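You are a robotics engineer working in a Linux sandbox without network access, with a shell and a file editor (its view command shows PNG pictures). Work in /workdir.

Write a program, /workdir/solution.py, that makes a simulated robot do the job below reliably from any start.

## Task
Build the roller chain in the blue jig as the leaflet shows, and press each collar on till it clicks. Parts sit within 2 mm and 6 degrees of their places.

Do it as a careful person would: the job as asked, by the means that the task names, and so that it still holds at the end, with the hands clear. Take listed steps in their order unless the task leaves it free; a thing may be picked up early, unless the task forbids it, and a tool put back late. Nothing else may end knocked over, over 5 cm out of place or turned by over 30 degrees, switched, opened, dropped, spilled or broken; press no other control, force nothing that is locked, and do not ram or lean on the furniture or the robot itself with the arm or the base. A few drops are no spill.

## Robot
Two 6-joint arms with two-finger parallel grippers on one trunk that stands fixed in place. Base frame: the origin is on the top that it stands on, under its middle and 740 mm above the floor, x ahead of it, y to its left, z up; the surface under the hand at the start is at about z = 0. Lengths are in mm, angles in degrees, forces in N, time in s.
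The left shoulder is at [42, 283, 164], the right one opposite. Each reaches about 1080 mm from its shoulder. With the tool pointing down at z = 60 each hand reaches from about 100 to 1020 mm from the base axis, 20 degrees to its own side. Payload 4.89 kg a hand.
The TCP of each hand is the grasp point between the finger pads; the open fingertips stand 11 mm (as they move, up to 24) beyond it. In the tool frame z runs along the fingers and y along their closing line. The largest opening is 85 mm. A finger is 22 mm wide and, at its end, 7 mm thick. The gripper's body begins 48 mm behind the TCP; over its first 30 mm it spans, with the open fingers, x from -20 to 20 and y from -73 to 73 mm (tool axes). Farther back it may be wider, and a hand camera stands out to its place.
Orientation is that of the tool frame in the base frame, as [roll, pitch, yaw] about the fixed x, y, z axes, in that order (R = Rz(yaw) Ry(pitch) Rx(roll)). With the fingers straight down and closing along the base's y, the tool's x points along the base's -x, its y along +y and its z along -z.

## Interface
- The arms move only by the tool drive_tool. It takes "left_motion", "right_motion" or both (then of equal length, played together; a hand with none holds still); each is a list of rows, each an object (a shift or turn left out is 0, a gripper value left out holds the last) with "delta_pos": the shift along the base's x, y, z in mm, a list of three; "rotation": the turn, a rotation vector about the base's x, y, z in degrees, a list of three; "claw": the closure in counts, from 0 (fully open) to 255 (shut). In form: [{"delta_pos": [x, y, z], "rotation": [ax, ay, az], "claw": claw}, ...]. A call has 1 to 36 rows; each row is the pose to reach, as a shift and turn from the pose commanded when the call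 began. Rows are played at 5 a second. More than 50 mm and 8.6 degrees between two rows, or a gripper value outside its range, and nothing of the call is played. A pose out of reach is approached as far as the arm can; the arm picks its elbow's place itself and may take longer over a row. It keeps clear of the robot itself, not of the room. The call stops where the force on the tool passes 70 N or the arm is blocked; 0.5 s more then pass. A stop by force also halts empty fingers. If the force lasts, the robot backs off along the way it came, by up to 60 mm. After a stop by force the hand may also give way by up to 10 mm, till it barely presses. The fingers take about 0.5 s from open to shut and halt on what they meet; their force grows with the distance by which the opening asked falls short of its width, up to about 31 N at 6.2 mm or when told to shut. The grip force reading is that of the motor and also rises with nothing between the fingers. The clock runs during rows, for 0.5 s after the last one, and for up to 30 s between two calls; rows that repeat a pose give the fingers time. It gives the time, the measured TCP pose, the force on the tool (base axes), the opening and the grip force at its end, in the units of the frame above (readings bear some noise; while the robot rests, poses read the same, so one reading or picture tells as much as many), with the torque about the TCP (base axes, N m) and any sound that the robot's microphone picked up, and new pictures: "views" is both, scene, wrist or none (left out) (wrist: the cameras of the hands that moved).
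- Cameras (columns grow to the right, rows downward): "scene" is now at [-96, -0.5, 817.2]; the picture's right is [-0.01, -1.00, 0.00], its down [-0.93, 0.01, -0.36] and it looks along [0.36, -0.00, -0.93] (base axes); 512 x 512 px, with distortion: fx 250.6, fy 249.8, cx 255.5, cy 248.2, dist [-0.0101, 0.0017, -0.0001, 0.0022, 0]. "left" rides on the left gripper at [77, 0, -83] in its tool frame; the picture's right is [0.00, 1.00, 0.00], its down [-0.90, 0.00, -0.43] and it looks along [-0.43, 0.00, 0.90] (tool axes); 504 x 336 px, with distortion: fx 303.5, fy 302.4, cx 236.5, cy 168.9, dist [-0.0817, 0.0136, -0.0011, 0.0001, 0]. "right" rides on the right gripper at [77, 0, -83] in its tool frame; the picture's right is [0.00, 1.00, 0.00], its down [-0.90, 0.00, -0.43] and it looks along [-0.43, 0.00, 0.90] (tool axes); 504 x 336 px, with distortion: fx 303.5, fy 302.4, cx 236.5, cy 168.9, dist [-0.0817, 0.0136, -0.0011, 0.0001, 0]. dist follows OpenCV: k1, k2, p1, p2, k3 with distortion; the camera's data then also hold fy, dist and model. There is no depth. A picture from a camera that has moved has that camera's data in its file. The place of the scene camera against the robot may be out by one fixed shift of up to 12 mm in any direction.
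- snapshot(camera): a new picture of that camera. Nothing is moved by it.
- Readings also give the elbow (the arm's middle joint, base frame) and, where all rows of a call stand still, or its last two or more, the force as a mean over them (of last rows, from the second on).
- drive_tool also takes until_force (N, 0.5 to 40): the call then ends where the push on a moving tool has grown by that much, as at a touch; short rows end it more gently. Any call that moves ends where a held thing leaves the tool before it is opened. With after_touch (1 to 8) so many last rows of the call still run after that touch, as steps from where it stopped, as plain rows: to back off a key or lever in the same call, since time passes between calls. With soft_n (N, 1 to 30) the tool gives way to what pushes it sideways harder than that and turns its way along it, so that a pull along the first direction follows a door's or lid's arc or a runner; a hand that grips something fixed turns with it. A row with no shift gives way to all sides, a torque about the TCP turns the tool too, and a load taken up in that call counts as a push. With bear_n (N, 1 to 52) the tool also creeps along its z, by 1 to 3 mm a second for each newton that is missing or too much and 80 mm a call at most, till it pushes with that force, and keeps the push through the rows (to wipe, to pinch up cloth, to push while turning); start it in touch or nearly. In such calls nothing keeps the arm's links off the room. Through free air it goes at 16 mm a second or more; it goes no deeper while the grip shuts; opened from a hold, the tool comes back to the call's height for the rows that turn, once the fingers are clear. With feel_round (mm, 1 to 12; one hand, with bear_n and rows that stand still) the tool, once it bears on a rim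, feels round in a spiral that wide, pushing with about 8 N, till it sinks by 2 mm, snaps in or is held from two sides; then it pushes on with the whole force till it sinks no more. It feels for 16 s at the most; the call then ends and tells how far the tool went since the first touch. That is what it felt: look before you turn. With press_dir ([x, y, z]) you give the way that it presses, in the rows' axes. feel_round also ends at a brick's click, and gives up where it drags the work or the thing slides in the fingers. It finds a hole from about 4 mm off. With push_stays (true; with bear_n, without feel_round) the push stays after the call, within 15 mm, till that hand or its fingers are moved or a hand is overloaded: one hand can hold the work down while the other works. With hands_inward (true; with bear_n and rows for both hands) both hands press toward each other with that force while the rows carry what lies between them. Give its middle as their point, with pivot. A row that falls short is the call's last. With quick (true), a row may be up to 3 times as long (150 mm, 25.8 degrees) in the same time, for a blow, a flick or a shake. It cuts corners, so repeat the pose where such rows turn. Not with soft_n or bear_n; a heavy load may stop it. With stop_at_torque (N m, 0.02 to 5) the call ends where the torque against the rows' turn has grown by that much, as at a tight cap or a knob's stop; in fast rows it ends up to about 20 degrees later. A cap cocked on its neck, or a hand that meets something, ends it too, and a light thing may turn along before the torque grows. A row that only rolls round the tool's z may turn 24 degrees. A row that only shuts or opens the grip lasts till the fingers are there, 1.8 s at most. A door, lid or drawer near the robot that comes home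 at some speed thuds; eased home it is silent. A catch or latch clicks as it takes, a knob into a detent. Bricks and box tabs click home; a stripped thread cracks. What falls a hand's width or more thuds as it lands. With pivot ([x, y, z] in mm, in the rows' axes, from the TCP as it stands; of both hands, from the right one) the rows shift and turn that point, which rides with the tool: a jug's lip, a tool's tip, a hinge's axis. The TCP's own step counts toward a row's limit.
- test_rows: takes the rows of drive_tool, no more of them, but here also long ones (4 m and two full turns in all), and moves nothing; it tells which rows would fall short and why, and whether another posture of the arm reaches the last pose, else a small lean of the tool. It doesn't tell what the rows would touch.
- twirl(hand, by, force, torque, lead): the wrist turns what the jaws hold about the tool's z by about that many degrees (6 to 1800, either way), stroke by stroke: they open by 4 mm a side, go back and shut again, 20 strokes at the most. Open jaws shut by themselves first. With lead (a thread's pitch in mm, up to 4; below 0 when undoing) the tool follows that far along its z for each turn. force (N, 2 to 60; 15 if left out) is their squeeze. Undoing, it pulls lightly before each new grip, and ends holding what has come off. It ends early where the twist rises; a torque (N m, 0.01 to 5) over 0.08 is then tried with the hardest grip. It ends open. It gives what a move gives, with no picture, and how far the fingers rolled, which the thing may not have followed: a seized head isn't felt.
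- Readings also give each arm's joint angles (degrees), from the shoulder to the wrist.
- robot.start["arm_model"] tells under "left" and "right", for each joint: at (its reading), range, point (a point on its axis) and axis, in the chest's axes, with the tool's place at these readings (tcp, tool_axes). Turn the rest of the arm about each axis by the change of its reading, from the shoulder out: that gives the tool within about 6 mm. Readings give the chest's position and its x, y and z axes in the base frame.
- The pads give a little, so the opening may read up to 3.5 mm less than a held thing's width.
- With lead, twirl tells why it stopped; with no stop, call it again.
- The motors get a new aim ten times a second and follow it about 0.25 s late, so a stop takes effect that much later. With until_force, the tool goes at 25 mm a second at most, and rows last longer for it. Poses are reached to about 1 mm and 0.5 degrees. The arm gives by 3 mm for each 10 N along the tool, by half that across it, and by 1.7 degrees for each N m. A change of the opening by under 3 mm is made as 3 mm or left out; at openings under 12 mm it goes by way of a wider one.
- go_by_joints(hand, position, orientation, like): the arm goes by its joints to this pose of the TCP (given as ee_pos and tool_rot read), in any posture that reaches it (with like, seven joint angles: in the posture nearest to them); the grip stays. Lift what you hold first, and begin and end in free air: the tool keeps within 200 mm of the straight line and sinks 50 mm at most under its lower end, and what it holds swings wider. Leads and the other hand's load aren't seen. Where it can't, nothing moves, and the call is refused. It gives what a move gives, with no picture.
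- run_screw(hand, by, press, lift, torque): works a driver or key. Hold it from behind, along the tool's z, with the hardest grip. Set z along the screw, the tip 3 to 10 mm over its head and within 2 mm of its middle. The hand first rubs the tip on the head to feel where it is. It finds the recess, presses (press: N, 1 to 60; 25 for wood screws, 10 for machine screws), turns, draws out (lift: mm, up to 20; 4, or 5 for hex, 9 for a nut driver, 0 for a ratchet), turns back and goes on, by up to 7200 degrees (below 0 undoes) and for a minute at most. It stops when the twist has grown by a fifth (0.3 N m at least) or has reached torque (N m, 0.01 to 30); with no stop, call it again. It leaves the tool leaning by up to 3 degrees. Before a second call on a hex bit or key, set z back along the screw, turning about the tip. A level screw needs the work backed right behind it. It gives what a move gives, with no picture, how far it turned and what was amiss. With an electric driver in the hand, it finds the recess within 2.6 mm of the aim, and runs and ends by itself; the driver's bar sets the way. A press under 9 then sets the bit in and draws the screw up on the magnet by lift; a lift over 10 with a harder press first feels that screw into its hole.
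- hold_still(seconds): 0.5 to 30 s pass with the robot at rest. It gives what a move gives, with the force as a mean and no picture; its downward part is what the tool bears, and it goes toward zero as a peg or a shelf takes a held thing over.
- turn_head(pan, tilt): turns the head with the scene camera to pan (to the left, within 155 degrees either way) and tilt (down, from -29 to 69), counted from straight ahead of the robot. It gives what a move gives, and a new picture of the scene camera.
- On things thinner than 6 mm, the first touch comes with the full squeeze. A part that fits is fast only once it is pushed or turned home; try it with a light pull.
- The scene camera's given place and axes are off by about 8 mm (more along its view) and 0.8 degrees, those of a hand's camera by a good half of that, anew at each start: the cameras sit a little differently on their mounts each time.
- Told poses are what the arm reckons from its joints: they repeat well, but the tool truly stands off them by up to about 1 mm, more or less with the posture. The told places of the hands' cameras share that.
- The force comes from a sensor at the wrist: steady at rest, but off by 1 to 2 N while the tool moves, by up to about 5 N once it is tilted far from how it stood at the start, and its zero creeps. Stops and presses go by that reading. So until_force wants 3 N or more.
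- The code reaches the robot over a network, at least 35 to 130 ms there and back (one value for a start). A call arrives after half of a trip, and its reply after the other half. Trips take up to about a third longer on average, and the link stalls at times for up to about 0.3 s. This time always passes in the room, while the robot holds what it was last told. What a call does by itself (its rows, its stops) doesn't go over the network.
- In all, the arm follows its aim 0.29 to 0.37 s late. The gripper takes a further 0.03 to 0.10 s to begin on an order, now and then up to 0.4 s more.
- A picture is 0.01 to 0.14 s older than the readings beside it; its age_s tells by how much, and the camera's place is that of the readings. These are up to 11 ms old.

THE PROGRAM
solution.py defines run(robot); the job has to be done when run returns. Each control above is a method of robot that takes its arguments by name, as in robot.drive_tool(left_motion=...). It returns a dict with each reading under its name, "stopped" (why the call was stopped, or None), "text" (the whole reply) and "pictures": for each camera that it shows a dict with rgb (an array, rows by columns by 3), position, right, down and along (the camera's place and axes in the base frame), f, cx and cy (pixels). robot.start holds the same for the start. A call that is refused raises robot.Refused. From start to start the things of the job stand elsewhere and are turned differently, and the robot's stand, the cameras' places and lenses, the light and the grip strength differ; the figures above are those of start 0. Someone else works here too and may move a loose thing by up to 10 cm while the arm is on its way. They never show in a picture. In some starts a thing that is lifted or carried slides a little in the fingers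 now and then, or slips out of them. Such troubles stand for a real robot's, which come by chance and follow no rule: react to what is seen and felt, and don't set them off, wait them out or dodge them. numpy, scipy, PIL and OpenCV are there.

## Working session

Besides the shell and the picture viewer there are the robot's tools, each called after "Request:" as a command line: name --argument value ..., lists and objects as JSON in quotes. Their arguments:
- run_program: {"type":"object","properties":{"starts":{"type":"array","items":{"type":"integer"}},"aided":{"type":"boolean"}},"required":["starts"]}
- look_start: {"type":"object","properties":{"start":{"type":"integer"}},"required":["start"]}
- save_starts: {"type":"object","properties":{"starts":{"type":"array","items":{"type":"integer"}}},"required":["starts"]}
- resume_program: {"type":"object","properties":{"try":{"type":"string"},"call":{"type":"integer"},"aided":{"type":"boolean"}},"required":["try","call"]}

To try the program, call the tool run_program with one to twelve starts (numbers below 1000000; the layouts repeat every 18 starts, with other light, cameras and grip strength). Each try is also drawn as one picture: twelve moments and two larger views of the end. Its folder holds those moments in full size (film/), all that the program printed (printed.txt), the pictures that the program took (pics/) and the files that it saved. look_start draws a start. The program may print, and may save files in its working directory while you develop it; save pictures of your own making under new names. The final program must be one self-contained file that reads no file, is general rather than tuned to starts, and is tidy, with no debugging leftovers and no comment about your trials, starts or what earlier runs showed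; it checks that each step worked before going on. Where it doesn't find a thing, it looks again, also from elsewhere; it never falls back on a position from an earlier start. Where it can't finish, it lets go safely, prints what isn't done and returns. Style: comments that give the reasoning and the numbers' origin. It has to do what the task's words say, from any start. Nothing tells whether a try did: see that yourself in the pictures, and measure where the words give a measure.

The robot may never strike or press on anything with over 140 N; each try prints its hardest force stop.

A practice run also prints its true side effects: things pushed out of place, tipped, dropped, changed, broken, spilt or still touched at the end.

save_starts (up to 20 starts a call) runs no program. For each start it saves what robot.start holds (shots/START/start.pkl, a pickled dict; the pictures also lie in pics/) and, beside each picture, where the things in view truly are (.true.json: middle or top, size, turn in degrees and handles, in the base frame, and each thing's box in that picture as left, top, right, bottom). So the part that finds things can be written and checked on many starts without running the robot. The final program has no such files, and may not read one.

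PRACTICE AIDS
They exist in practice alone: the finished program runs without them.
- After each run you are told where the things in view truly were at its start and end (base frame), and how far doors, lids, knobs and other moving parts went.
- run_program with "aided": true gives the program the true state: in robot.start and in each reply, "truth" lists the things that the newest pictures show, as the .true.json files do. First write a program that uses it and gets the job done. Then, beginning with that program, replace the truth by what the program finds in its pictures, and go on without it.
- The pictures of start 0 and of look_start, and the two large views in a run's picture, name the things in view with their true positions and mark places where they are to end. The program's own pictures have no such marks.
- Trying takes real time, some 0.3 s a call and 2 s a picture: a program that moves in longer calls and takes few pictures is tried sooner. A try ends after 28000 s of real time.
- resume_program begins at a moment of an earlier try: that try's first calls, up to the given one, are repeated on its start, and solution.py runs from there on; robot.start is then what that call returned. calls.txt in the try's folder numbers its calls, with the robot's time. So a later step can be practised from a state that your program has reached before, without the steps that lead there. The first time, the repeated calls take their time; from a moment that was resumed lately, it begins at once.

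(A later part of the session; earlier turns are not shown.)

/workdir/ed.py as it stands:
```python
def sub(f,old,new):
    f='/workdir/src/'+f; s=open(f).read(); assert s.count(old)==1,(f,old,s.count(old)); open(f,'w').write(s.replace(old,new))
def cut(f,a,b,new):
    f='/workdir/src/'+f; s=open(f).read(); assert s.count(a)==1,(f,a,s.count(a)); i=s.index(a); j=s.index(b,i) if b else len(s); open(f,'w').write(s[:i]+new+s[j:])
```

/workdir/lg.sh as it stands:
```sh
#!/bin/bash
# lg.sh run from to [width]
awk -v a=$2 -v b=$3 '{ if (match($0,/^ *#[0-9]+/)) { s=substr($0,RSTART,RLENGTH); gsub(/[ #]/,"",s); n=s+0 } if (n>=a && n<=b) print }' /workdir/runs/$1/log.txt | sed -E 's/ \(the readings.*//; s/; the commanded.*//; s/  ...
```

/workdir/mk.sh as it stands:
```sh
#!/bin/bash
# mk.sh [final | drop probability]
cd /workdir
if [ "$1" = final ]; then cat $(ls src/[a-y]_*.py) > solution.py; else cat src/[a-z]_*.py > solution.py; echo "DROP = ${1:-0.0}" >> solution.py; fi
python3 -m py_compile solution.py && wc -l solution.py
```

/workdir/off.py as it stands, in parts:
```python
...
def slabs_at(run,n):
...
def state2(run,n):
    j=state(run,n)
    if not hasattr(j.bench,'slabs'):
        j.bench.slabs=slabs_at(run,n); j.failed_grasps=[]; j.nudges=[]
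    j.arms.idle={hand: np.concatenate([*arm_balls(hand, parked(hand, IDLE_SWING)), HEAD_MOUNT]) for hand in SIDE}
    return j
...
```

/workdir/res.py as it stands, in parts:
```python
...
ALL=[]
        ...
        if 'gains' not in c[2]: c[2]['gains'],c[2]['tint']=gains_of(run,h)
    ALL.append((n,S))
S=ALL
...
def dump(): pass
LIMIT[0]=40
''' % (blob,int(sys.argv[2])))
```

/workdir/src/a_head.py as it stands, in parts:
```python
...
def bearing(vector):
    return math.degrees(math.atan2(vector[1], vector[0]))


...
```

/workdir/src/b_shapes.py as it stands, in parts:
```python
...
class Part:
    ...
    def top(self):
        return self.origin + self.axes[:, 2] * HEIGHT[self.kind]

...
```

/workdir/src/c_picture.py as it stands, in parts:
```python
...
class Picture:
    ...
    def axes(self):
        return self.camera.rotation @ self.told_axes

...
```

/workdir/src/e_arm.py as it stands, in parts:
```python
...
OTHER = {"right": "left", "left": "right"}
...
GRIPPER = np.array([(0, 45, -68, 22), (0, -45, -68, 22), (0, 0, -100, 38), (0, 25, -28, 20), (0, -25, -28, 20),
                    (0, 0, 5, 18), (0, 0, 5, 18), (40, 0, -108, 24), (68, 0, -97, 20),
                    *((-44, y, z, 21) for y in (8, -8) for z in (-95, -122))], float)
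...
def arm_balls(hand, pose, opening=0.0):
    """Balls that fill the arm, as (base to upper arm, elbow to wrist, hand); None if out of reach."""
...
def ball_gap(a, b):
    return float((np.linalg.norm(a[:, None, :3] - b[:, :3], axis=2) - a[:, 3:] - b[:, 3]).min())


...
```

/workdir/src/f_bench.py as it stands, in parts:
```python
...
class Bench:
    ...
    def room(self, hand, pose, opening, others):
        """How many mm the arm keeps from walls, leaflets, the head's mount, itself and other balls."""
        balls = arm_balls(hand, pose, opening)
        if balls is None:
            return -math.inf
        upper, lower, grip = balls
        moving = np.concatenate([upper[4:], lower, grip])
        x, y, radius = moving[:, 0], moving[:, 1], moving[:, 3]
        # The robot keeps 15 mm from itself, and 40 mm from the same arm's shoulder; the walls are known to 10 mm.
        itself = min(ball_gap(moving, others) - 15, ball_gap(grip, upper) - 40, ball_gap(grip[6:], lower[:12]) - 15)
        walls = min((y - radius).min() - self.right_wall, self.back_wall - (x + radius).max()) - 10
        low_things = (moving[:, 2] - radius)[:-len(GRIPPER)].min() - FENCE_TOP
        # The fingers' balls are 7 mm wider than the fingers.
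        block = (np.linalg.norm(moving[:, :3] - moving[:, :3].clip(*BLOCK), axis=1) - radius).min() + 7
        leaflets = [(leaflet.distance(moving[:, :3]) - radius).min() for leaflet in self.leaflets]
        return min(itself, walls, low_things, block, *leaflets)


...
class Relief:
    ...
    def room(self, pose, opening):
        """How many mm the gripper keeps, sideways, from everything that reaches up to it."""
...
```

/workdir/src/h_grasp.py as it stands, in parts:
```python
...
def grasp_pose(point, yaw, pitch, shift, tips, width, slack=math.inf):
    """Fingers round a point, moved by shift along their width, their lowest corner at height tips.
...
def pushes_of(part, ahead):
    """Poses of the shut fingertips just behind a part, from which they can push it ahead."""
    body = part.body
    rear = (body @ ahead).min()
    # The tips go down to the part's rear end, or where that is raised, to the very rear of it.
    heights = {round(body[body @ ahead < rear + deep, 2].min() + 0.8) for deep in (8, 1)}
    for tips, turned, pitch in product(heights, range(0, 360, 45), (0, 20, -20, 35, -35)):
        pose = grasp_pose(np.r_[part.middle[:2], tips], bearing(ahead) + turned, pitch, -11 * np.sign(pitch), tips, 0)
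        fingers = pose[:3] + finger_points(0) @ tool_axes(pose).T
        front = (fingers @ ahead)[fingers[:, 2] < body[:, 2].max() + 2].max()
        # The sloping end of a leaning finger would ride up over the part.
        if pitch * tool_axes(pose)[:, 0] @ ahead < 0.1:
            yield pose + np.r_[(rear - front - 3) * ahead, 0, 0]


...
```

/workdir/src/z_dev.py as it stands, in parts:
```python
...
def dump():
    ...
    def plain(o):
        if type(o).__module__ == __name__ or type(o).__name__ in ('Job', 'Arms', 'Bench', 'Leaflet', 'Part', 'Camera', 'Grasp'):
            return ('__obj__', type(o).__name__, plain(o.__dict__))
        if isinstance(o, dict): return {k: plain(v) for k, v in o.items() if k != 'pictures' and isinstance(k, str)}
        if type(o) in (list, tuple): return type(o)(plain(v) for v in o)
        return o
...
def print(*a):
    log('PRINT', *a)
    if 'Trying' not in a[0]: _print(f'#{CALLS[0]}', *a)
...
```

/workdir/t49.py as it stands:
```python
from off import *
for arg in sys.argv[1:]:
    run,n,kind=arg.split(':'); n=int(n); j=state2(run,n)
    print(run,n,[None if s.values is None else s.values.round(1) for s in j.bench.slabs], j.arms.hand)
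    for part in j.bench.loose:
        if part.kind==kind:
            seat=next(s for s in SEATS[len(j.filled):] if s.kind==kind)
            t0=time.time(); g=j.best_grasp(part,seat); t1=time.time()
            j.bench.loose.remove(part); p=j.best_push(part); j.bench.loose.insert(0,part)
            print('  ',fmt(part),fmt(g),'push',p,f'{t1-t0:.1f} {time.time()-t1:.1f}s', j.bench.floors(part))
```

```bash
cd /workdir && python3 - <<'EOF'
s=open('res.py').read()
s=s.replace("    ALL.append((n,S))","    B=S[2]['bench'][2]\n    if 'slabs' not in B: B['slabs']=[('__obj__','Slab',dict(x.__dict__)) for x in slabs_at(run,n)]\n    ALL.append((n,S))")
s=s.replace("LIMIT[0]=40","LIMIT[0]=70")
open('res.py','w').write(s)
s=open('src/z_dev.py').read()
s=s.replace("'Leaflet', 'Part'","'Leaflet', 'Slab', 'Part'")
open('src/z_dev.py','w').write(s)
EOF
python3 res.py 0 1 032_start130:176 032_start128:173 032_start103:233; ./lg.sh 032_start103 205 305 170 | grep -v '^   #' | head -60; head -5 runs/032_start130/calls.txt
```

```text
2102 solution.py
#209 sits (collar[-75, 0, 46.9] y0 s1.00) -> True
#209 insert (collar[-75, 0, 46.9] y0 s1.00) -> None
#212 press (collar[-75, 0, 46.9] y0 s1.00) -> None
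#212 handiest ((collar[365.6, 88.5, 8.5] y0 s1.00, collar[245.5, 123.8, 8.5] y0 s1.00, collar[336.1, 226.2, 8.5] y0 s1.00), collar[-25, 0, 46.9] y0 s1.00) -> collar[365.6
#213 look_at (collar[365.6, 88.5, 8.5] y0 s1.00, G(left [365.6, 88.5, 30.1, 270, 0] o27.0 c80 rough), 190) -> (pic, collar[367.5, 90.8, 8.5] y0 s1.00)
#214 look_at (collar[367.5, 90.8, 8.5] y0 s1.00, G(left [367.5, 90.8, 30.1, 270, 0] o27.0 c80 rough), 90.00) -> (pic, collar[367.4, 91.9, 8.5] y0 s1.00)
#214 measure  -> collar[367.4, 89.7, 4.5] y0 s0.95
#217 take (collar[365.6, 88.5, 8.5] y0 s1.00, collar[-25, 0, 46.9] y0 s1.00) -> collar[0.2, 0, 21.1] y105 l180 s0.95 G(left [367.4, 89.7, 26.1, 285, 0] o27.0 c1 E)
#218 has_slid () -> False
#223 sits (collar[-25, 0, 46.9] y0 s1.00) -> True
#223 insert (collar[-25, 0, 46.9] y0 s1.00) -> None
#226 press (collar[-25, 0, 46.9] y0 s1.00) -> None
#226 handiest ((collar[250.9, 126.7, 8.5] y0 s1.00, collar[336.1, 226.2, 8.5] y0 s1.00), collar[25, 0, 46.9] y0 s1.00) -> collar[336.1, 226.2, 8.5] y0 s1.00
#227 look_at (collar[336.1, 226.2, 8.5] y0 s1.00, G(left [340.4, 228.7, 30.1, 210, 0] o27.0 c116 rough), 190) -> (pic, collar[331.2, 220.8, 8.5] y0 s1.00)
#228 look_at (collar[331.2, 220.8, 8.5] y0 s1.00, G(left [331.2, 220.8, 30.1, 210, 0] o27.0 c125 rough), 90.00) -> (pic, collar[330.2, 220.4, 8.5] y0 s1.00)
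#228 measure  -> collar[329.9, 220, 8.4] y120 l90 s0.64
#233 nudge (collar[329.9, 220, 8.4] y120 l90 s0.64) -> None
#233 take (collar[336.1, 226.2, 8.5] y0 s1.00, collar[25, 0, 46.9] y0 s1.00) RAISED Trouble('the collar had to be pushed free')
PRINT Trying again, as the collar had to be pushed free.
#234 handiest ((collar[250.9, 126.7, 8.5] y0 s1.00, collar[317.4, 220, 8.4] y120 l90 s0.64), collar[25, 0, 46.9] y0 s1.00) -> collar[317.4, 220, 8.4] y120 l90 s0.64
#235 look_at (collar[317.4, 220, 8.4] y120 l90 s0.64, G(left [307.3, 214.1, 24.8, 210.1, 50] o28.0 c126 rough), 190) -> (pic, collar[321.9, 220.9, 8.5] y0 s1.00)
#236 look_at (collar[321.9, 220.9, 8.5] y0 s1.00, G(left [321.9, 220.9, 30.1, 210, 0] o27.0 c125 rough), 90.00) -> (pic, collar[318.5, 219.4, 8.5] y0 s1.00)
#236 measure  -> collar[317.1, 218.5, 4.5] y-0 s0.50
#236 take (collar[317.4, 220, 8.4] y120 l90 s0.64, collar[25, 0, 46.9] y0 s1.00) RAISED Trouble("the collar isn't where it was")
PRINT Trying again, as the collar isn't where it was.
#244 handiest ((collar[248.2, 126.5, 8.5] y0 s1.00, collar[318.8, 218.5, 8.5] y0 s1.00), collar[25, 0, 46.9] y0 s1.00) -> collar[318.8, 218.5, 8.5] y0 s1.00
#247 look_at (collar[318.8, 218.5, 8.5] y0 s1.00, G(left [318.8, 218.5, 30.1, 180, 0] o27.0 c125 rough), 190) -> (pic, collar[320.1, 221.8, 8.5] y0 s1.00)
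#248 look_at (collar[320.1, 221.8, 8.5] y0 s1.00, G(left [320.1, 221.8, 30.1, 150, 0] o27.0 c125 rough), 90.00) -> (pic, collar[318.6, 222.8, 8.5] y0 s1.00)
#248 measure  -> collar[321.5, 221.3, 16.5] y0 s0.93
#251 take (collar[318.8, 218.5, 8.5] y0 s1.00, collar[25, 0, 46.9] y0 s1.00) -> collar[-0.1, 0, 19.7] y-30 l180 s0.93 G(left [321.5, 221.3, 38.1, 150, 0] o27.0 c80 rough)
#255 set_aside () -> None
#255 handiest ((collar[251.1, 126.9, 8.5] y0 s1.00, collar[388.3, 227.7, 4.5] y0 s1.00), collar[25, 0, 46.9] y0 s1.00) -> collar[388.3, 227.7, 4.5] y0 s1.00
#256 look_at (collar[388.3, 227.7, 4.5] y0 s1.00, G(left [388.3, 227.7, 26.1, 150, 0] o27.0 c1 E), 190) -> (pic, collar[389.9, 227.1, 8.5] y0 s1.00)
#257 look_at (collar[389.9, 227.1, 8.5] y0 s1.00, G(left [389.9, 227.1, 30.1, 150, 0] o27.0 c120 rough), 90.00) -> (pic, collar[390.4, 226.7, 8.5] y0 s1.00)
#257 measure  -> collar[388.6, 227.5, 4.5] y0 s0.96
#260 take (collar[388.3, 227.7, 4.5] y0 s1.00, collar[25, 0, 46.9] y0 s1.00) -> collar[-0.5, 0, 21.7] y-30 l180 s0.96 G(left [388.6, 227.5, 26.1, 150, 0] o27.0 c1 E)
#261 has_slid () -> False
#266 sits (collar[25, 0, 46.9] y0 s1.00) -> True
#266 insert (collar[25, 0, 46.9] y0 s1.00) -> None
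#269 press (collar[25, 0, 46.9] y0 s1.00) -> None
#296 handiest ((collar[243.4, 126.5, 8.5] y0 s1.00), collar[75, 0, 46.9] y0 s1.00) -> collar[243.4, 126.5, 8.5] y0 s1.00
#297 look_at (collar[243.4, 126.5, 8.5] y0 s1.00, G(right [243.4, 131.5, 30.1, 90, 0] o27.0 c124 rough), 190) -> (pic, collar[249.7, 125.1, 8.5] y0 s1.00)
#298 look_at (collar[249.7, 125.1, 8.5] y0 s1.00, G(right [249.7, 125.1, 30.1, 150, 0] o27.0 c125 rough), 90.00) -> (pic, collar[249.8, 125.4, 8.5] y0 s1.00)
#298 measure  -> collar[248.2, 125.8, 8.4] y62 l90 s0.69
#303 nudge (collar[248.2, 125.8, 8.4] y62 l90 s0.69) -> None
#303 take (collar[243.4, 126.5, 8.5] y0 s1.00, collar[75, 0, 46.9] y0 s1.00) RAISED Trouble('the collar had to be pushed free')
PRINT Trying again, as the collar had to be pushed free.
1 3.1 s drive_tool
2 5.9 s drive_tool
3 6.0 s snapshot
4 9.7 s drive_tool
5 13.4 s drive_tool
```

```bash
cd /workdir && python3 res.py 0 2 032_start130:176 032_start128:173 032_start103:233 && sed -i 's/^LIMIT\[0\]=70/LIMIT[0]=90/' solution.py
```

```text
2102 solution.py
```

Request:
resume_program --try "032_start130" --call 176 --aided true

```text
start 130: the program ran to its end; ended at 785 s after 92 calls; force stops 0; side effects: none; picture: runs/033_start130/film.png
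truly, at the start (base frame, mm): chain pin middle [345.0, 269.0, 22.0], turned -55.0 degrees; chain pin middle [156.0, 258.0, 22.0], turned 76.0 degrees; outer plate middle [202.0, -290.0, 18.0], turned -92.0 degrees; chain pin middle [481.0, 217.0, 22.0], turned -33.0 degrees; outer plate middle [246.0, -291.0, 18.0], turned -92.0 degrees; outer plate middle [290.0, -292.0, 18.0], turned -92.0 degrees; roller link middle [97.0, -109.0, 10.0], turned 96.0 degrees; roller link middle [370.0, -39.0, 10.0], turned 175.0 degrees; roller link middle [467.0, -382.0, 10.0], turned -70.0 degrees; leaflet middle [572.0, -95.0, 133.0], turned -100.0 degrees; leaflet middle [628.0, 520.0, 133.0], turned -90.0 degrees; sanding pad middle [375.0, 385.0, 13.0]; white pin board middle [315.0, 205.0, 9.0], turned -90.0 degrees
truly, at the end (base frame, mm): 
#265 Not done: dev limit.
#268 10 in
time 784.6 calls 268
```

Request:
resume_program --try "032_start128" --call 173 --aided true

```text
start 128: the program ran to its end; ended at 647 s after 57 calls; force stops 0; side effects: none; picture: runs/034_start128/film.png
truly, at the start (base frame, mm): chain pin middle [333.0, 9.0, 22.0], turned 26.0 degrees; chain pin middle [413.0, -40.0, 22.0], turned -116.0 degrees; outer plate middle [209.0, -301.0, 18.0], turned -99.0 degrees; chain pin middle [390.0, 24.0, 22.0], turned 27.0 degrees; outer plate middle [252.0, -308.0, 18.0], turned -99.0 degrees; chain pin middle [135.0, 48.0, 22.0], turned -142.0 degrees; outer plate middle [295.0, -315.0, 18.0], turned -99.0 degrees; roller link middle [120.0, -22.0, 10.0], turned 5.0 degrees; roller link middle [456.0, -293.0, 10.0], turned -169.0 degrees; roller link middle [328.0, -171.0, 10.0], turned 169.0 degrees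; collar middle [200.0, 95.0, 5.0], turned -69.0 degrees; collar middle [197.0, -27.0, 5.0], turned 122.0 degrees; collar middle [344.0, 131.0, 5.0], turned -10.0 degrees; collar middle [499.0, 212.0, 5.0], turned 99.0 degrees; leaflet middle [539.0, -40.0, 133.0], turned -90.0 degrees; plate rest middle [230.0, -305.0, 8.0], turned -99.0 degrees
truly, at the end (base frame, mm): chain pin middle [265.0, -115.0, 32.0], turned 26.0 degrees; outer plate middle [265.0, 10.0, 40.0], turned -90.0 degrees; outer plate middle [265.0, -90.0, 40.0], turned -90.0 degrees; outer plate middle [265.0, 10.0, 16.0], turned -90.0 degrees; chain pin middle [265.0, -65.0, 32.0], turned -144.0 degrees; outer plate middle [265.0, -90.0, 16.0], turned -90.0 degrees; roller link middle [265.0, -40.0, 28.0], turned 90.0 degrees; roller link middle [265.0, 60.0, 28.0], turned -90.0 degrees; roller link middle [265.0, -140.0, 28.0], turned 90.0 degrees; collar middle [200.0, 95.0, 5.0], turned -69.0 degrees; collar middle [265.0, -115.0, 47.0], turned 112.0 degrees; collar middle [344.0, 131.0, 5.0], turned -10.0 degrees; collar middle [499.0, 212.0, 5.0], turned 99.0 degrees
#230 12 in
time 646.7 calls 230
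```

Request:
resume_program --try "032_start103" --call 233 --aided true

```text
start 103: the program ran to its end; ended at 953 s after 64 calls; force stops 0; side effects: none; picture: runs/035_start103/film.png
truly, at the start (base frame, mm): chain pin middle [252.0, 275.0, 22.0], turned -16.0 degrees; outer plate middle [209.0, -299.0, 18.0], turned -76.0 degrees; outer plate middle [251.0, -288.0, 18.0], turned -76.0 degrees; chain pin middle [402.0, 198.0, 22.0], turned -9.0 degrees; outer plate middle [294.0, -277.0, 18.0], turned -76.0 degrees; chain pin middle [46.0, 235.0, 22.0], turned -53.0 degrees; outer plate middle [336.0, -266.0, 18.0], turned -76.0 degrees; roller link middle [138.0, -29.0, 10.0], turned 177.0 degrees; roller link middle [339.0, -60.0, 10.0], turned -30.0 degrees; roller link middle [109.0, -119.0, 10.0], turned 166.0 degrees; leaflet middle [514.0, -123.0, 133.0], turned -88.0 degrees; leaflet middle [579.0, 520.0, 133.0], turned -90.0 degrees; sanding pad middle [325.0, 385.0, 13.0]; case lid middle [325.0, 505.0, 17.0], turned -90.0 degrees; plate rest middle [272.0, -282.0, 8.0], turned -76.0 degrees; dish middle [218.0, 390.0, 8.0], turned -90.0 degrees
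truly, at the end (base frame, mm): chain pin middle [215.0, 35.0, 32.0], turned -16.0 degrees; outer plate middle [215.0, 9.0, 40.0], turned -90.0 degrees; outer plate middle [215.0, -91.0, 40.0], turned -90.0 degrees; chain pin middle [215.0, -65.0, 32.0], turned -10.0 degrees; outer plate middle [215.0, -90.0, 16.0], turned -90.0 degrees; chain pin middle [215.0, -15.0, 32.0], turned -54.0 degrees; outer plate middle [215.0, 10.0, 16.0], turned -90.0 degrees; roller link middle [215.0, 60.0, 28.0], turned -89.0 degrees; roller link middle [215.0, -140.0, 28.0], turned -90.0 degrees; roller link middle [215.0, -41.0, 28.0], turned 90.0 degrees; collar middle [215.0, -15.0, 47.0], turned 44.0 degrees; collar middle [215.0, -65.0, 47.0], turned 7.0 degrees; collar middle [215.0, 34.0, 47.0], turned 167.0 degrees; collar middle [215.0, -115.0, 47.0], turned -19.0 degrees
#297 15 in
time 952.9 calls 297
```

```bash
cd /workdir && grep -v '^   #' runs/033_start130/log.txt | cut -c1-210 | head -60; echo; grep -v '^   #' runs/034_start128/log.txt | grep -v look_at | cut -c1-210 | head -30; echo;  grep -v '^   #' runs/035_start103/log.txt | grep -v look_at | cut -c1-210 | head -30
```

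```text
#177 handiest ((plate[122.0, -289.1, 2.2] y-88 l0 s0.97), plate[50.0, 0.0, 40.4] y0 l0 s1.00) -> plate[122.0, -289.1, 2.2] y-88 l0 s0.97
#178 look_at (plate[122.0, -289.1, 2.2] y-88 l0 s0.97, G(left [121.0, -265.6, 25.4, -87.6, -15.0] o33.0 c170 rough), 190) -> (pic, plate[121.8, -288.9, 2.2] y-88 l0 s0.99)
#179 look_at (plate[121.8, -288.9, 2.2] y-88 l0 s0.99, G(left [120.8, -265.4, 25.4, -87.6, -15.0] o33.0 c170 rough), 90.00) -> (pic, plate[122.0, -288.5, 2.2] y-87 l0 s0.93)
#179 measure  -> plate[122.0, -288.6, 2.1] y-88 l0 s0.92
#184 nudge (plate[122.0, -288.6, 2.1] y-88 l0 s0.92) -> None
#184 take (plate[122.0, -289.1, 2.2] y-88 l0 s0.97, plate[50.0, 0.0, 40.4] y0 l0 s1.00) RAISED Trouble('the plate had to be pushed free')
PRINT Trying again, as the plate had to be pushed free.
#185 handiest ((plate[121.7, -297.6, 2.1] y-88 l0 s0.92), plate[50.0, 0.0, 40.4] y0 l0 s1.00) -> plate[121.7, -297.6, 2.1] y-88 l0 s0.92
#186 look_at (plate[121.7, -297.6, 2.1] y-88 l0 s0.92, G(left [120.7, -274.1, 25.4, -87.5, -15.0] o33.0 c179 rough), 190) -> (pic, plate[120.8, -300.5, 2.2] y-88 l0 s0.97)
#187 look_at (plate[120.8, -300.5, 2.2] y-88 l0 s0.97, G(left [119.8, -273.6, 25.8, -87.8, -25.0] o33.0 c180 rough), 90.00) -> (pic, plate[120.9, -300.1, 2.2] y-88 l0 s0.94)
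#187 measure  -> plate[120.9, -300.3, 2.2] y-88 l0 s0.92
#188 take (plate[121.7, -297.6, 2.1] y-88 l0 s0.92, plate[50.0, 0.0, 40.4] y0 l0 s1.00) RAISED Trouble('a pose was out of reach')
PRINT Trying again, as a pose was out of reach.
#189 handiest ((plate[120.9, -300.3, 2.2] y-88 l0 s0.92), plate[50.0, 0.0, 40.4] y0 l0 s1.00) -> plate[120.9, -300.3, 2.2] y-88 l0 s0.92
#190 look_at (plate[120.9, -300.3, 2.2] y-88 l0 s0.92, G(left [119.8, -273.4, 25.8, -87.7, -25.0] o33.0 c181 rough), 190) -> (pic, plate[121.1, -300.6, 2.2] y-88 l0 s0.98)
#191 look_at (plate[121.1, -300.6, 2.2] y-88 l0 s0.98, G(left [120.0, -273.8, 25.8, -87.7, -25.0] o33.0 c180 rough), 90.00) -> (pic, plate[120.9, -300.1, 2.2] y-88 l0 s0.95)
#191 measure  -> plate[121.0, -300.3, 2.1] y-88 l0 s0.92
#195 take (plate[120.9, -300.3, 2.2] y-88 l0 s0.92, plate[50.0, 0.0, 40.4] y0 l0 s1.00) -> plate[-26.0, 0.0, 11.4] y-3 l142 s0.92 G(left [125.8, -319.3, 25.1, 57.3, 38.0] o50.5 c333 rough)
#196 set_aside () RAISED Slipped('the part slipped out of the fingers')
PRINT Trying again, as the part slipped out of the fingers.
PRINT Trying again, as a pose was out of reach.
#200 handiest ((plate[115.9, -294.4, 2.2] y-89 l0 s1.00), plate[50.0, 0.0, 40.4] y0 l0 s1.00) -> plate[115.9, -294.4, 2.2] y-89 l0 s1.00
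#201 look_at (plate[115.9, -294.4, 2.2] y-89 l0 s1.00, G(left [115.3, -270.9, 25.4, -88.5, -15.0] o33.0 c178 rough), 190) -> (pic, plate[115.8, -295.3, 2.2] y-89 l0 s0.97)
#202 look_at (plate[115.8, -295.3, 2.2] y-89 l0 s0.97, G(left [115.3, -271.7, 25.4, -88.6, -15.0] o33.0 c175 rough), 90.00) -> (pic, None)
#202 measure  -> plate[116.0, -294.9, 2.1] y-89 l0 s0.87
#203 take (plate[115.9, -294.4, 2.2] y-89 l0 s1.00, plate[50.0, 0.0, 40.4] y0 l0 s1.00) RAISED Trouble('a pose was out of reach')
PRINT Trying again, as a pose was out of reach.
#204 handiest ((plate[116.0, -294.9, 2.1] y-89 l0 s0.87), plate[50.0, 0.0, 40.4] y0 l0 s1.00) -> plate[116.0, -294.9, 2.1] y-89 l0 s0.87
#205 look_at (plate[116.0, -294.9, 2.1] y-89 l0 s0.87, G(left [115.4, -271.3, 25.4, -88.7, -15.0] o33.0 c176 rough), 190) -> (pic, plate[116.0, -295.1, 2.2] y-89 l0 s0.96)
#206 look_at (plate[116.0, -295.1, 2.2] y-89 l0 s0.96, G(left [115.4, -271.6, 25.4, -88.6, -15.0] o33.0 c175 rough), 90.00) -> (pic, None)
#206 measure  -> plate[115.9, -295.1, 2.2] y-89 l0 s0.88
#208 take (plate[116.0, -294.9, 2.1] y-89 l0 s0.87, plate[50.0, 0.0, 40.4] y0 l0 s1.00) RAISED Trouble('a pose was out of reach')
PRINT Trying again, as a pose was out of reach.
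#209 handiest ((plate[115.9, -295.1, 2.2] y-89 l0 s0.88), plate[50.0, 0.0, 40.4] y0 l0 s1.00) -> plate[115.9, -295.1, 2.2] y-89 l0 s0.88
#211 look_at (plate[115.9, -295.1, 2.2] y-89 l0 s0.88, G(left [115.4, -271.5, 25.4, -88.7, -15.0] o33.0 c180 rough), 190) -> (pic, plate[116.3, -295.2, 2.2] y-89 l0 s0.99)
#212 look_at (plate[116.3, -295.2, 2.2] y-89 l0 s0.99, G(left [115.7, -271.7, 25.4, -88.7, -15.0] o33.0 c175 rough), 90.00) -> (pic, None)
#212 measure  -> plate[116.0, -294.9, 2.2] y-89 l0 s0.89
#213 take (plate[115.9, -295.1, 2.2] y-89 l0 s0.88, plate[50.0, 0.0, 40.4] y0 l0 s1.00) RAISED Trouble('a pose was out of reach')
PRINT Trying again, as a pose was out of reach.
#214 handiest ((plate[116.0, -294.9, 2.2] y-89 l0 s0.89), plate[50.0, 0.0, 40.4] y0 l0 s1.00) -> plate[116.0, -294.9, 2.2] y-89 l0 s0.89
#215 look_at (plate[116.0, -294.9, 2.2] y-89 l0 s0.89, G(left [115.4, -271.3, 25.4, -88.6, -15.0] o33.0 c176 rough), 190) -> (pic, plate[116.0, -294.9, 2.2] y-88 l0 s0.96)
#216 look_at (plate[116.0, -294.9, 2.2] y-88 l0 s0.96, G(left [115.3, -271.4, 25.4, -88.3, -15.0] o33.0 c175 rough), 90.00) -> (pic, None)
#216 measure  -> plate[116.1, -294.8, 2.1] y-89 l0 s0.88
#221 nudge (plate[116.1, -294.8, 2.1] y-89 l0 s0.88) -> None
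#221 take (plate[116.0, -294.9, 2.2] y-89 l0 s0.89, plate[50.0, 0.0, 40.4] y0 l0 s1.00) RAISED Trouble('the plate had to be pushed free')
PRINT Trying again, as the plate had to be pushed free.
#222 handiest ((plate[120.8, -302.5, 2.1] y-89 l0 s0.88), plate[50.0, 0.0, 40.4] y0 l0 s1.00) -> plate[120.8, -302.5, 2.1] y-89 l0 s0.88
#223 look_at (plate[120.8, -302.5, 2.1] y-89 l0 s0.88, G(left [120.2, -275.7, 25.8, -88.5, -25.0] o33.0 c182 rough), 190) -> (pic, plate[116.4, -295.2, 2.2] y-89 l0 s0.99)
#224 look_at (plate[116.4, -295.2, 2.2] y-89 l0 s0.99, G(left [116.1, -271.7, 25.4, -89.4, -15.0] o33.0 c175 rough), 90.00) -> (pic, None)
#224 measure  -> plate[116.4, -294.7, 2.1] y-90 l0 s0.88
#226 take (plate[120.8, -302.5, 2.1] y-89 l0 s0.88, plate[50.0, 0.0, 40.4] y0 l0 s1.00) RAISED Trouble('a pose was out of reach')
PRINT Trying again, as a pose was out of reach.
#227 handiest ((plate[116.4, -294.7, 2.1] y-90 l0 s0.88), plate[50.0, 0.0, 40.4] y0 l0 s1.00) -> plate[116.4, -294.7, 2.1] y-90 l0 s0.88
#229 look_at (plate[116.4, -294.7, 2.1] y-90 l0 s0.88, G(left [116.2, -271.2, 25.4, -89.5, -15.0] o33.0 c179 rough), 190) -> (pic, plate[116.4, -295.0, 2.2] y-90 l0 s0.96)
#230 look_at (plate[116.4, -295.0, 2.2] y-90 l0 s0.96, G(left [116.2, -271.5, 25.4, -89.5, -15.0] o33.0 c174 rough), 90.00) -> (pic, None)
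#230 measure  -> plate[116.5, -295.0, 2.1] y-90 l0 s0.89
#231 take (plate[116.4, -294.7, 2.1] y-90 l0 s0.88, plate[50.0, 0.0, 40.4] y0 l0 s1.00) RAISED Trouble('a pose was out of reach')
PRINT Trying again, as a pose was out of reach.
#232 handiest ((plate[116.5, -295.0, 2.1] y-90 l0 s0.89), plate[50.0, 0.0, 40.4] y0 l0 s1.00) -> plate[116.5, -295.0, 2.1] y-90 l0 s0.89
#233 look_at (plate[116.5, -295.0, 2.1] y-90 l0 s0.89, G(left [116.3, -271.4, 25.4, -89.5, -15.0] o33.0 c175 rough), 190) -> (pic, plate[116.6, -295.1, 2.2] y-90 l0 s0.98)

#174 handiest ((plate[159.1, -296.9, 16.3] y-13 l21 s1.00), plate[50.0, 0.0, 40.4] y0 l0 s1.00) -> plate[159.1, -296.9, 16.3] y-13 l21 s1.00
#176 measure  -> plate[159.0, -297.4, 15.8] y168 l32 s0.94
#179 take (plate[159.1, -296.9, 16.3] y-13 l21 s1.00, plate[50.0, 0.0, 40.4] y0 l0 s1.00) -> plate[7.5, 0.0, 13.0] y-90 l175 s0.94 G(left [158.6, -299.0, 30.1, 258.1, -27.0] o85 c105 rough)
#183 set_aside () -> None
#183 handiest ((plate[67.9, -220.2, 2.2] y168 l0 s1.00), plate[50.0, 0.0, 40.4] y0 l0 s1.00) -> plate[67.9, -220.2, 2.2] y168 l0 s1.00
#185 measure  -> plate[68.0, -220.1, 2.2] y170 l0 s0.96
#188 take (plate[67.9, -220.2, 2.2] y168 l0 s1.00, plate[50.0, 0.0, 40.4] y0 l0 s1.00) -> plate[0.6, 0.0, 22.3] y0 l180 s0.96 G(left [68.0, -220.1, 23.8, 349.9, -0.0] o31 c1 E)
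#191 sits (plate[50.0, 0.0, 40.4] y0 l0 s1.00) -> False
#191 insert (plate[50.0, 0.0, 40.4] y0 l0 s1.00) RAISED Slipped("the plate isn't on its seat")
PRINT Trying again, as the plate isn't on its seat.
#193 check_pins () -> None
#193 handiest ((plate[175.8, -50.4, 2.2] y163 l0 s0.98), plate[50.0, 0.0, 40.4] y0 l0 s1.00) -> plate[175.8, -50.4, 2.2] y163 l0 s0.98
#195 measure  -> plate[175.6, -50.0, 2.2] y-17 l0 s0.98
#199 take (plate[175.8, -50.4, 2.2] y163 l0 s0.98, plate[50.0, 0.0, 40.4] y0 l0 s1.00) -> plate[25.1, 0.0, 22.3] y0 l180 s0.98 G(left [151.7, -42.6, 23.4, 162.7, 0.0] o33.0 c156 rough)
#203 set_aside () -> None
#203 handiest ((plate[100.4, -123.9, 2.2] y-17 l0 s1.00), plate[50.0, 0.0, 40.4] y0 l0 s1.00) -> plate[100.4, -123.9, 2.2] y-17 l0 s1.00
#205 measure  -> plate[100.1, -123.9, 2.2] y162 l0 s0.97
#208 take (plate[100.4, -123.9, 2.2] y-17 l0 s1.00, plate[50.0, 0.0, 40.4] y0 l0 s1.00) -> plate[0.1, 0.0, 22.2] y180 l180 s0.97 G(left [100.1, -123.9, 23.8, 161.9, -0.0] o31 c2 E)
#209 has_slid () -> False
#214 sits (plate[50.0, 0.0, 40.4] y0 l0 s1.00) -> True
#214 insert (plate[50.0, 0.0, 40.4] y0 l0 s1.00) -> None
#214 handiest ((collar[192.9, -30.7, 8.5] y0 l0 s1.00, collar[197.3, 91.1, 8.5] y0 l0 s1.00, collar[339.8, 128.7, 8.5] y0 l0 s1.00, collar[496.7, 216.2, 8.5] y0 l0 s1.00), collar[-75.0, 0.0, 46.9] y0 l0 s1.00) 
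#216 measure  -> collar[194.4, -26.4, 4.5] y0 l0 s0.98
#219 take (collar[192.9, -30.7, 8.5] y0 l0 s1.00, collar[-75.0, 0.0, 46.9] y0 l0 s1.00) -> collar[-0.3, 0.0, 21.5] y90 l180 s0.98 G(left [194.4, -26.4, 26.1, 270.0, 0.0] o27.0 c0 E)
#220 has_slid () -> False
#225 sits (collar[-75.0, 0.0, 46.9] y0 l0 s1.00) -> True
#225 insert (collar[-75.0, 0.0, 46.9] y0 l0 s1.00) -> None
#228 press (collar[-75.0, 0.0, 46.9] y0 l0 s1.00) -> None
PRINT 12 in

#234 handiest ((collar[249.9, 126.8, 8.5] y0 l0 s1.00), None) -> collar[249.9, 126.8, 8.5] y0 l0 s1.00
#236 measure  -> collar[249.2, 125.5, 4.5] y0 l0 s0.81
#238 take (collar[249.9, 126.8, 8.5] y0 l0 s1.00, None) RAISED Trouble('the fingers met something on the way to the collar')
PRINT Trying again, as the fingers met something on the way to the collar.
#239 handiest ((collar[249.2, 125.5, 4.5] y0 l0 s0.81), None) -> collar[249.2, 125.5, 4.5] y0 l0 s0.81
#241 measure  -> collar[249.4, 125.4, 4.5] y0 l0 s0.69
#244 take (collar[249.2, 125.5, 4.5] y0 l0 s0.81, None) RAISED Trouble('the fingers met something on the way to the collar')
PRINT Trying again, as the fingers met something on the way to the collar.
#245 handiest ((collar[249.4, 125.4, 4.5] y0 l0 s0.69), None) -> collar[249.4, 125.4, 4.5] y0 l0 s0.69
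#247 measure  -> collar[246.3, 124.4, 8.4] y129 l90 s0.54
#247 take (collar[249.4, 125.4, 4.5] y0 l0 s0.69, None) RAISED Trouble("the collar isn't where it was")
PRINT Trying again, as the collar isn't where it was.
#249 handiest ((collar[247.3, 124.0, 8.5] y0 l0 s1.00), None) -> collar[247.3, 124.0, 8.5] y0 l0 s1.00
#251 measure  -> collar[247.1, 124.7, 8.4] y105 l90 s0.60
#257 nudge (collar[247.1, 124.7, 8.4] y105 l90 s0.60) -> None
#257 take (collar[247.3, 124.0, 8.5] y0 l0 s1.00, None) RAISED Trouble('the collar had to be pushed free')
PRINT Trying again, as the collar had to be pushed free.
#258 handiest ((collar[325.9, 223.6, 8.5] y0 l0 s1.00, collar[240.7, 131.1, 8.4] y105 l90 s0.60), collar[25.0, 0.0, 46.9] y0 l0 s1.00) -> collar[325.9, 223.6, 8.5] y0 l0 s1.00
#260 measure  -> collar[321.5, 221.7, 16.5] y-0 l0 s0.95
#263 take (collar[325.9, 223.6, 8.5] y0 l0 s1.00, collar[25.0, 0.0, 46.9] y0 l0 s1.00) -> collar[-0.2, 0.0, 19.4] y0 l180 s0.95 G(left [321.5, 221.7, 38.1, 180.0, 0.0] o27.0 c80 rough)
#267 set_aside () -> None
#267 handiest ((collar[242.1, 131.1, 8.5] y0 l0 s1.00, collar[387.9, 227.3, 4.5] y20 l0 s1.00), collar[25.0, 0.0, 46.9] y0 l0 s1.00) -> collar[387.9, 227.3, 4.5] y20 l0 s1.00
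#269 measure  -> collar[388.1, 227.0, 4.5] y0 l0 s0.95
#272 take (collar[387.9, 227.3, 4.5] y20 l0 s1.00, collar[25.0, 0.0, 46.9] y0 l0 s1.00) -> collar[-0.3, 0.0, 21.2] y30 l180 s0.95 G(left [388.1, 227.0, 26.1, 210.0, 0.0] o27.0 c0 E)
#273 has_slid () -> False
#278 sits (collar[25.0, 0.0, 46.9] y0 l0 s1.00) -> True
#278 insert (collar[25.0, 0.0, 46.9] y0 l0 s1.00) -> None
#281 press (collar[25.0, 0.0, 46.9] y0 l0 s1.00) -> None
#281 handiest ((collar[242.8, 132.3, 8.5] y0 l0 s1.00), collar[75.0, 0.0, 46.9] y0 l0 s1.00) -> collar[242.8, 132.3, 8.5] y0 l0 s1.00
#283 measure  -> collar[238.9, 129.1, 4.5] y0 l0 s0.95
```

```bash
cd /workdir && grep -n 'out of reach' runs/033_start130/log.txt | grep '   #' | cut -c1-330 | head -12; cat t44.py; cat pv.py; python3 pv.py 033_start130:178,179,186,187,201,202
```

```text
23:   #188 t520 l n12 [126.2, -319.2, 90.0] y-123 w50.8    left hand out of reach, approached as far as the arm can: row 9 (row 9: the arm would meet the robot's body; short by 23.0 mm and 
38:   #196 t543 l n14 [125.8, -319.6, 36.3] y57 w0.0  TOUCH  left hand out of reach, approached as far as the arm can: row 1 (row 1: the arm would meet the robot's body; short by 22.0 mm and  stopped in row 2 (left hand): the held thing left the tool; the commanded pose is now the measured one
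41:   #197 t544 l n4 [125.8, -319.6, 36.3] y57 w0.0    left hand out of reach, approached as far as the arm can: row 1 (row 1: the arm would meet the robot's body; short by 27.0 mm and 
42:   #198 t545 l n18 [125.9, -319.6, 36.2] y57 w85.2   PIC left hand out of reach, approached as far as the arm can: row 1 (row 1: the arm would meet the robot's body; short by 27.0 mm and 
52:   #203 t566 l n11 [120.6, -314.0, 90.4] y-124 w50.4    left hand out of reach, approached as far as the arm can: row 8 (row 8: the arm would meet the robot's body; short by 23.0 mm and 
63:   #208 t585 l n8 [120.0, -313.9, 85.3] y56 w50.4    left hand out of reach, approached as far as the arm can: row 5 (row 5: the arm would meet the robot's body; short by 19.0 mm and 
74:   #213 t603 l n11 [121.4, -314.1, 90.8] y-124 w50.4    left hand out of reach, approached as far as the arm can: row 8 (row 8: the arm would meet the robot's body; short by 23.0 mm and 
100:   #226 t646 l n8 [120.8, -313.8, 86.3] y55 w50.8    left hand out of reach, approached as far as the arm can: row 5 (row 5: the arm would meet the robot's body; short by 19.0 mm and 
111:   #231 t664 l n11 [120.8, -314.3, 90.1] y-124 w50.8    left hand out of reach, approached as far as the arm can: row 8 (row 8: the arm would meet the robot's body; short by 23.0 mm and 
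137:   #244 t707 l n8 [120.8, -314.1, 86.3] y54 w50.8    left hand out of reach, approached as far as the arm can: row 5 (row 5: the arm would meet the robot's body; short by 19.0 mm and 
148:   #249 t725 l n11 [121.3, -313.8, 89.6] y-124 w50.8    left hand out of reach, approached as far as the arm can: row 8 (row 8: the arm would meet the robot's body; short by 23.0 mm and 
174:   #262 t766 l n8 [121.5, -313.9, 85.9] y54 w50.8    left hand out of reach, approached as far as the arm can: row 5 (row 5: the arm would meet the robot's body; short by 19.0 mm and 
from off import *
def rect(hx,hy,z,x0=0):
    c=[(x0-hx,-hy),(x0+hx,-hy),(x0+hx,hy),(x0-hx,hy)]
    return np.concatenate([segment((*c[k-1],z),(*c[k],z),30 if k%2==0 else max(2,int(hx/3))) for k in range(4)])
for run,ns in (('032_start130',(178,179,180,196)),('032_start128',(175,177,185,192))):
    ps=[cpic(run,n)[0] for n in ns]; L=cpic(run,ns[1])[1]; t=[t for t in L['truth'] if t['name']=='plate rest'][0]
    def o(v): return placed(np.concatenate([rect(42,88,v[3]),rect(v[5],v[6],16,v[4]),rect(v[5],v[6],16,-v[4])]),np.r_[v[:2],0],turn(UP,v[2]))
    for z0 in (4,8): print(run,t['centre'],t['yaw'],fit(ps,o,(*t['centre'][:2],t['yaw'],z0,13,3,84),(2,2,1,3,1,1,2),(4,3,2,2)))
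j=state('032_start130',181); j.arms.idle={h: np.concatenate([*arm_balls(h, parked(h, IDLE_SWING)), HEAD_MOUNT]) for h in SIDE}
P,R=j.arms.tool(); pose=pose_of(P,R); print(pose,j.arms.room('left',pose))
part=[p for p in j.bench.loose if p.kind=='plate'][0]; g=j.best_grasp(part,SEATS[10],['left']); print(g)
for n in (193,):
    j2=state('032_start130',n); pose=pose_of(*j2.arms.tool()); print(pose,j.arms.room('left',pose))
from off import *
# pv.py run:n[,n..] ... ; prints truth of parts near the tool
ims=[]
for a in sys.argv[1:]:
    run,ns=a.split(':')
    for n in map(int,ns.split(',')):
        try: p,L=cpic(run,n)
        except Exception as e: print(run,n,'none'); continue
        near=[t for t in L.get('truth',[]) if t['name'] in NAMES and gap(t['centre'],p.tool[0])<45]
        print(run,n,p.tool[0].round(),[(NAMES[t['name']],t['centre'],t['yaw'],t['tilt']) for t in near])
        ims.append(lab(cv2.resize(p.data['rgb'],None,fx=.78,fy=.78,interpolation=cv2.INTER_AREA),f'{run[9:]} {n}'))
sheet(ims,3)
033_start130 178 [ 122. -289.  190.] [('plate', [122.0, -289.0, 2.0], -88.0, 180)]
033_start130 179 [ 122. -269.   90.] [('plate', [122.0, -289.0, 2.0], -88.0, 180)]
033_start130 186 [ 122. -278.  190.] []
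033_start130 187 [ 121. -255.  120.] []
033_start130 201 [ 116. -275.  190.] [('plate', [116.0, -295.0, 2.0], -89.0, 180)]
033_start130 202 [ 136. -275.   90.] [('plate', [116.0, -295.0, 2.0], -89.0, 180)]
```

View /workdir/v/a.png

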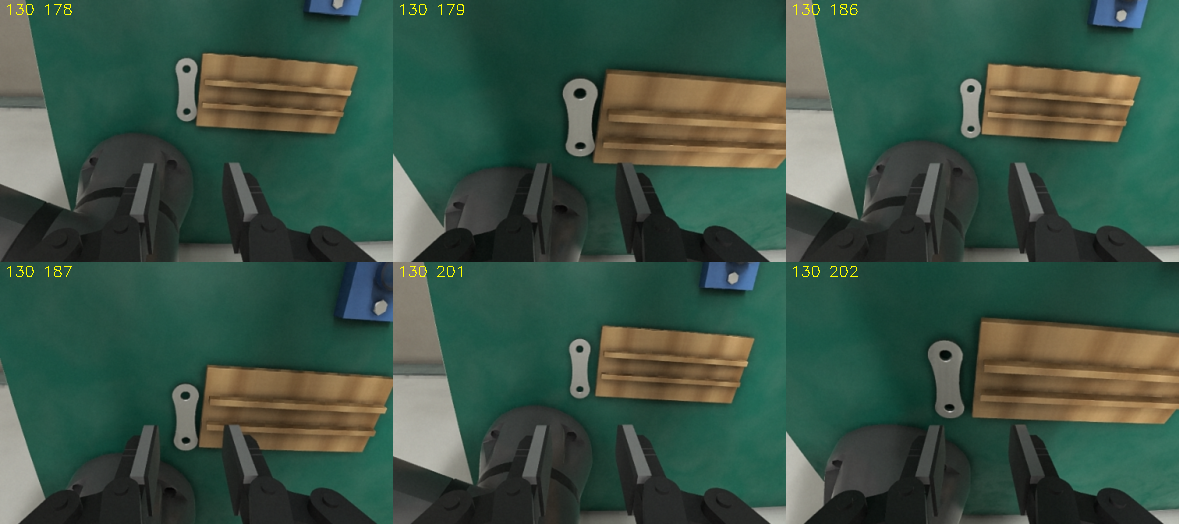

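```bash
cd /workdir && sed -n 20,24p runs/033_start130/log.txt | cut -c1-200; sed -n 30,44p runs/033_start130/log.txt | cut -c1-200; grep -h 'out of reach' runs/0[23]*/log.txt | grep '   #' | grep -v 033_ | wc -l;  grep 'out of reach' runs/0[23]*/log.txt | grep '   #' | cut -d/ -f2 | sort | uniq -c; cat > t50.py <<'EOF'
from off import *
j=state2('032_start130',181)
def parts(hand,pose,opening):
    upper, lower, grip = arm_balls(hand,pose,opening); others=j.arms.idle[OTHER[hand]]
    moving = np.concatenate([upper[4:], lower, grip])
    D=np.linalg.norm(moving[:,None,:3]-others[:,:3],axis=2)-moving[:,3:]-others[:,3]
    out=[]
    for k in np.argsort(D.min(1))[:4]: out.append((int(k-len(moving)+len(GRIPPER)),int(D[k].argmin()),round(D[k].min(),1)))
    return out
for pose,o in (([126.2,-319.2,90,-123,-38],50.8),([125.8,-319.6,36.3,57,38],0),([125.8,-319.6,36.3,57,38],22),([120.6,-314,90.4,-124,-38],50.4),([120,-313.9,85.3,56,38],50.4)):
    pose=np.array(pose,float); print(pose,o,j.arms.room('left',pose,o),parts('left',pose,o))
print(j.arms.idle['right'][:8])
EOF
python3 t50.py
```

```text
   #187 t514 l n4 [121.0, -255.1, 120.3] y-88 w32.8   PIC
#187 look_at (plate[120.8, -300.5, 2.2] y-88 l0 s0.97, G(left [119.8, -273.6, 25.8, -87.8, -25.0] o33.0 c180 rough), 90.00) -> (pic, plate[120.9, -300.1, 2.2] y-88 l0 s0.94)
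#187 measure  -> plate[120.9, -300.3, 2.2] y-88 l0 s0.92
   #188 t520 l n12 [126.2, -319.2, 90.0] y-123 w50.8    left hand out of reach, approached as far as the arm can: row 9 (row 9: the arm would meet the robot's body; short by 23.0 mm and 
#188 take (plate[121.7, -297.6, 2.1] y-88 l0 s0.92, plate[50.0, 0.0, 40.4] y0 l0 s1.00) RAISED Trouble('a pose was out of reach')
   #191 t529 l n4 [120.7, -255.4, 120.3] y-88 w32.8   PIC
#191 look_at (plate[121.1, -300.6, 2.2] y-88 l0 s0.98, G(left [120.0, -273.8, 25.8, -87.7, -25.0] o33.0 c180 rough), 90.00) -> (pic, plate[120.9, -300.1, 2.2] y-88 l0 s0.95)
#191 measure  -> plate[121.0, -300.3, 2.1] y-88 l0 s0.92
   #192 t536 l n20 [132.7, -307.4, 91.2] y35 w50.8   
   #193 t538 l n8 [125.5, -319.4, 44.6] y57 w50.8   
   #194 t540 l n6 [125.4, -319.2, 25.4] y57 w50.8 F[0.6, -0.1, 0.6]  
   #195 t542 l n4 [125.9, -319.7, 27.1] y57 w23.7   
#195 take (plate[120.9, -300.3, 2.2] y-88 l0 s0.92, plate[50.0, 0.0, 40.4] y0 l0 s1.00) -> plate[-26.0, 0.0, 11.4] y-3 l142 s0.92 G(left [125.8, -319.3, 25.1, 57.3, 38.0] o50.5 c333 rough)
   #196 t543 l n14 [125.8, -319.6, 36.3] y57 w0.0  TOUCH  left hand out of reach, approached as far as the arm can: row 1 (row 1: the arm would meet the robot's body; short by 22.0 mm and  stopped in 
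#196 set_aside () RAISED Slipped('the part slipped out of the fingers')
PRINT Trying again, as the part slipped out of the fingers.
   #197 t544 l n4 [125.8, -319.6, 36.3] y57 w0.0    left hand out of reach, approached as far as the arm can: row 1 (row 1: the arm would meet the robot's body; short by 27.0 mm and 
   #198 t545 l n18 [125.9, -319.6, 36.2] y57 w85.2   PIC left hand out of reach, approached as far as the arm can: row 1 (row 1: the arm would meet the robot's body; short by 27.0 mm and 
PRINT Trying again, as a pose was out of reach.
   #199 t546 l n4 [125.9, -319.4, 89.7] y57 w85.2   
12
     12 033_start130
[ 126.2 -319.2   90.  -123.   -38. ] 50.8 6.000082955201691 [(6, 1, np.float64(21.0)), (5, 1, np.float64(21.1)), (4, 2, np.float64(41.2)), (3, 2, np.float64(41.5))]
[ 125.8 -319.6   36.3   57.    38. ] 0 6.869894536047752 [(6, 1, np.float64(21.9)), (5, 1, np.float64(21.9)), (8, 3, np.float64(23.5)), (3, 1, np.float64(36.9))]
[ 125.8 -319.6   36.3   57.    38. ] 22 6.869894536047752 [(6, 1, np.float64(21.9)), (5, 1, np.float64(21.9)), (8, 3, np.float64(23.5)), (3, 1, np.float64(36.9))]
[ 120.6 -314.    90.4 -124.   -38. ] 50.4 6.558336709918777 [(5, 1, np.float64(21.6)), (6, 1, np.float64(23.5)), (3, 2, np.float64(40.5)), (9, 3, np.float64(44.3))]
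[ 120.  -313.9   85.3   56.    38. ] 50.4 5.589052187510774 [(6, 1, np.float64(20.6)), (5, 1, np.float64(22.6)), (8, 3, np.float64(31.0)), (4, 2, np.float64(40.3))]
[[  60.   -420.     10.     76.  ]
 [  60.   -420.     70.     83.  ]
 [  60.   -420.    117.     83.  ]
 [  60.   -420.    164.     83.  ]
 [  -0.72 -391.68  164.     63.  ]
 [ -61.45 -363.37  164.     63.  ]
 [ -61.45 -363.37  164.     54.  ]
 [ -60.4  -361.13  217.07   54.  ]]
```

```bash
cd /workdir && cat > e.py <<'EOF'
from ed import *
sub('f_bench.py','''        # The robot keeps 15 mm from itself, and 40 mm from the same arm's shoulder; the walls are known to 10 mm.
        itself = min(ball_gap(moving, others) - 15, ball_gap(grip, upper) - 40, ball_gap(grip[6:], lower[:12]) - 15)
''','''        # The robot keeps 15 mm from itself, and more from its arms' bases; the walls are known to 10 mm.
        itself = min(ball_gap(moving, others) - 15, ball_gap(grip, others[:4]) - 25,
                     ball_gap(grip, upper) - 40, ball_gap(grip[6:], lower[:12]) - 15)
''')
sub('h_grasp.py','''    """Poses of the shut fingertips just behind a part, from which they can push it ahead."""
    body = part.body
''','''    """Poses of the shut fingertips just behind a part or on its top, from which they can move it ahead."""
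    body = part.body
    if part.kind != "pin" and part.lean < 1:
        for turned in range(0, 360, 90):
            yield grasp_pose(part.top, bearing(part.axes[:, 0]) + turned, 0, 0, part.top[2] - 2, 0)
''')
EOF
python3 e.py; python3 t49.py 032_start130:181:plate
```

```text
032_start130 181 [array([ 224. , -290.7,  178.4]), array([314.3, 205.3,   0.1])] left
   plate[121.8, -288.5, 2.1] y-88 l0 s0.90 None push (array([ 128.29, -233.72,   27.21,   -1.6 ,   35.  ]), array([ -0.5 , -17.99,   0.  ])) 0.1 2.2s {0.0, np.float64(8.0), 42.0, np.float64(16.0)}
```

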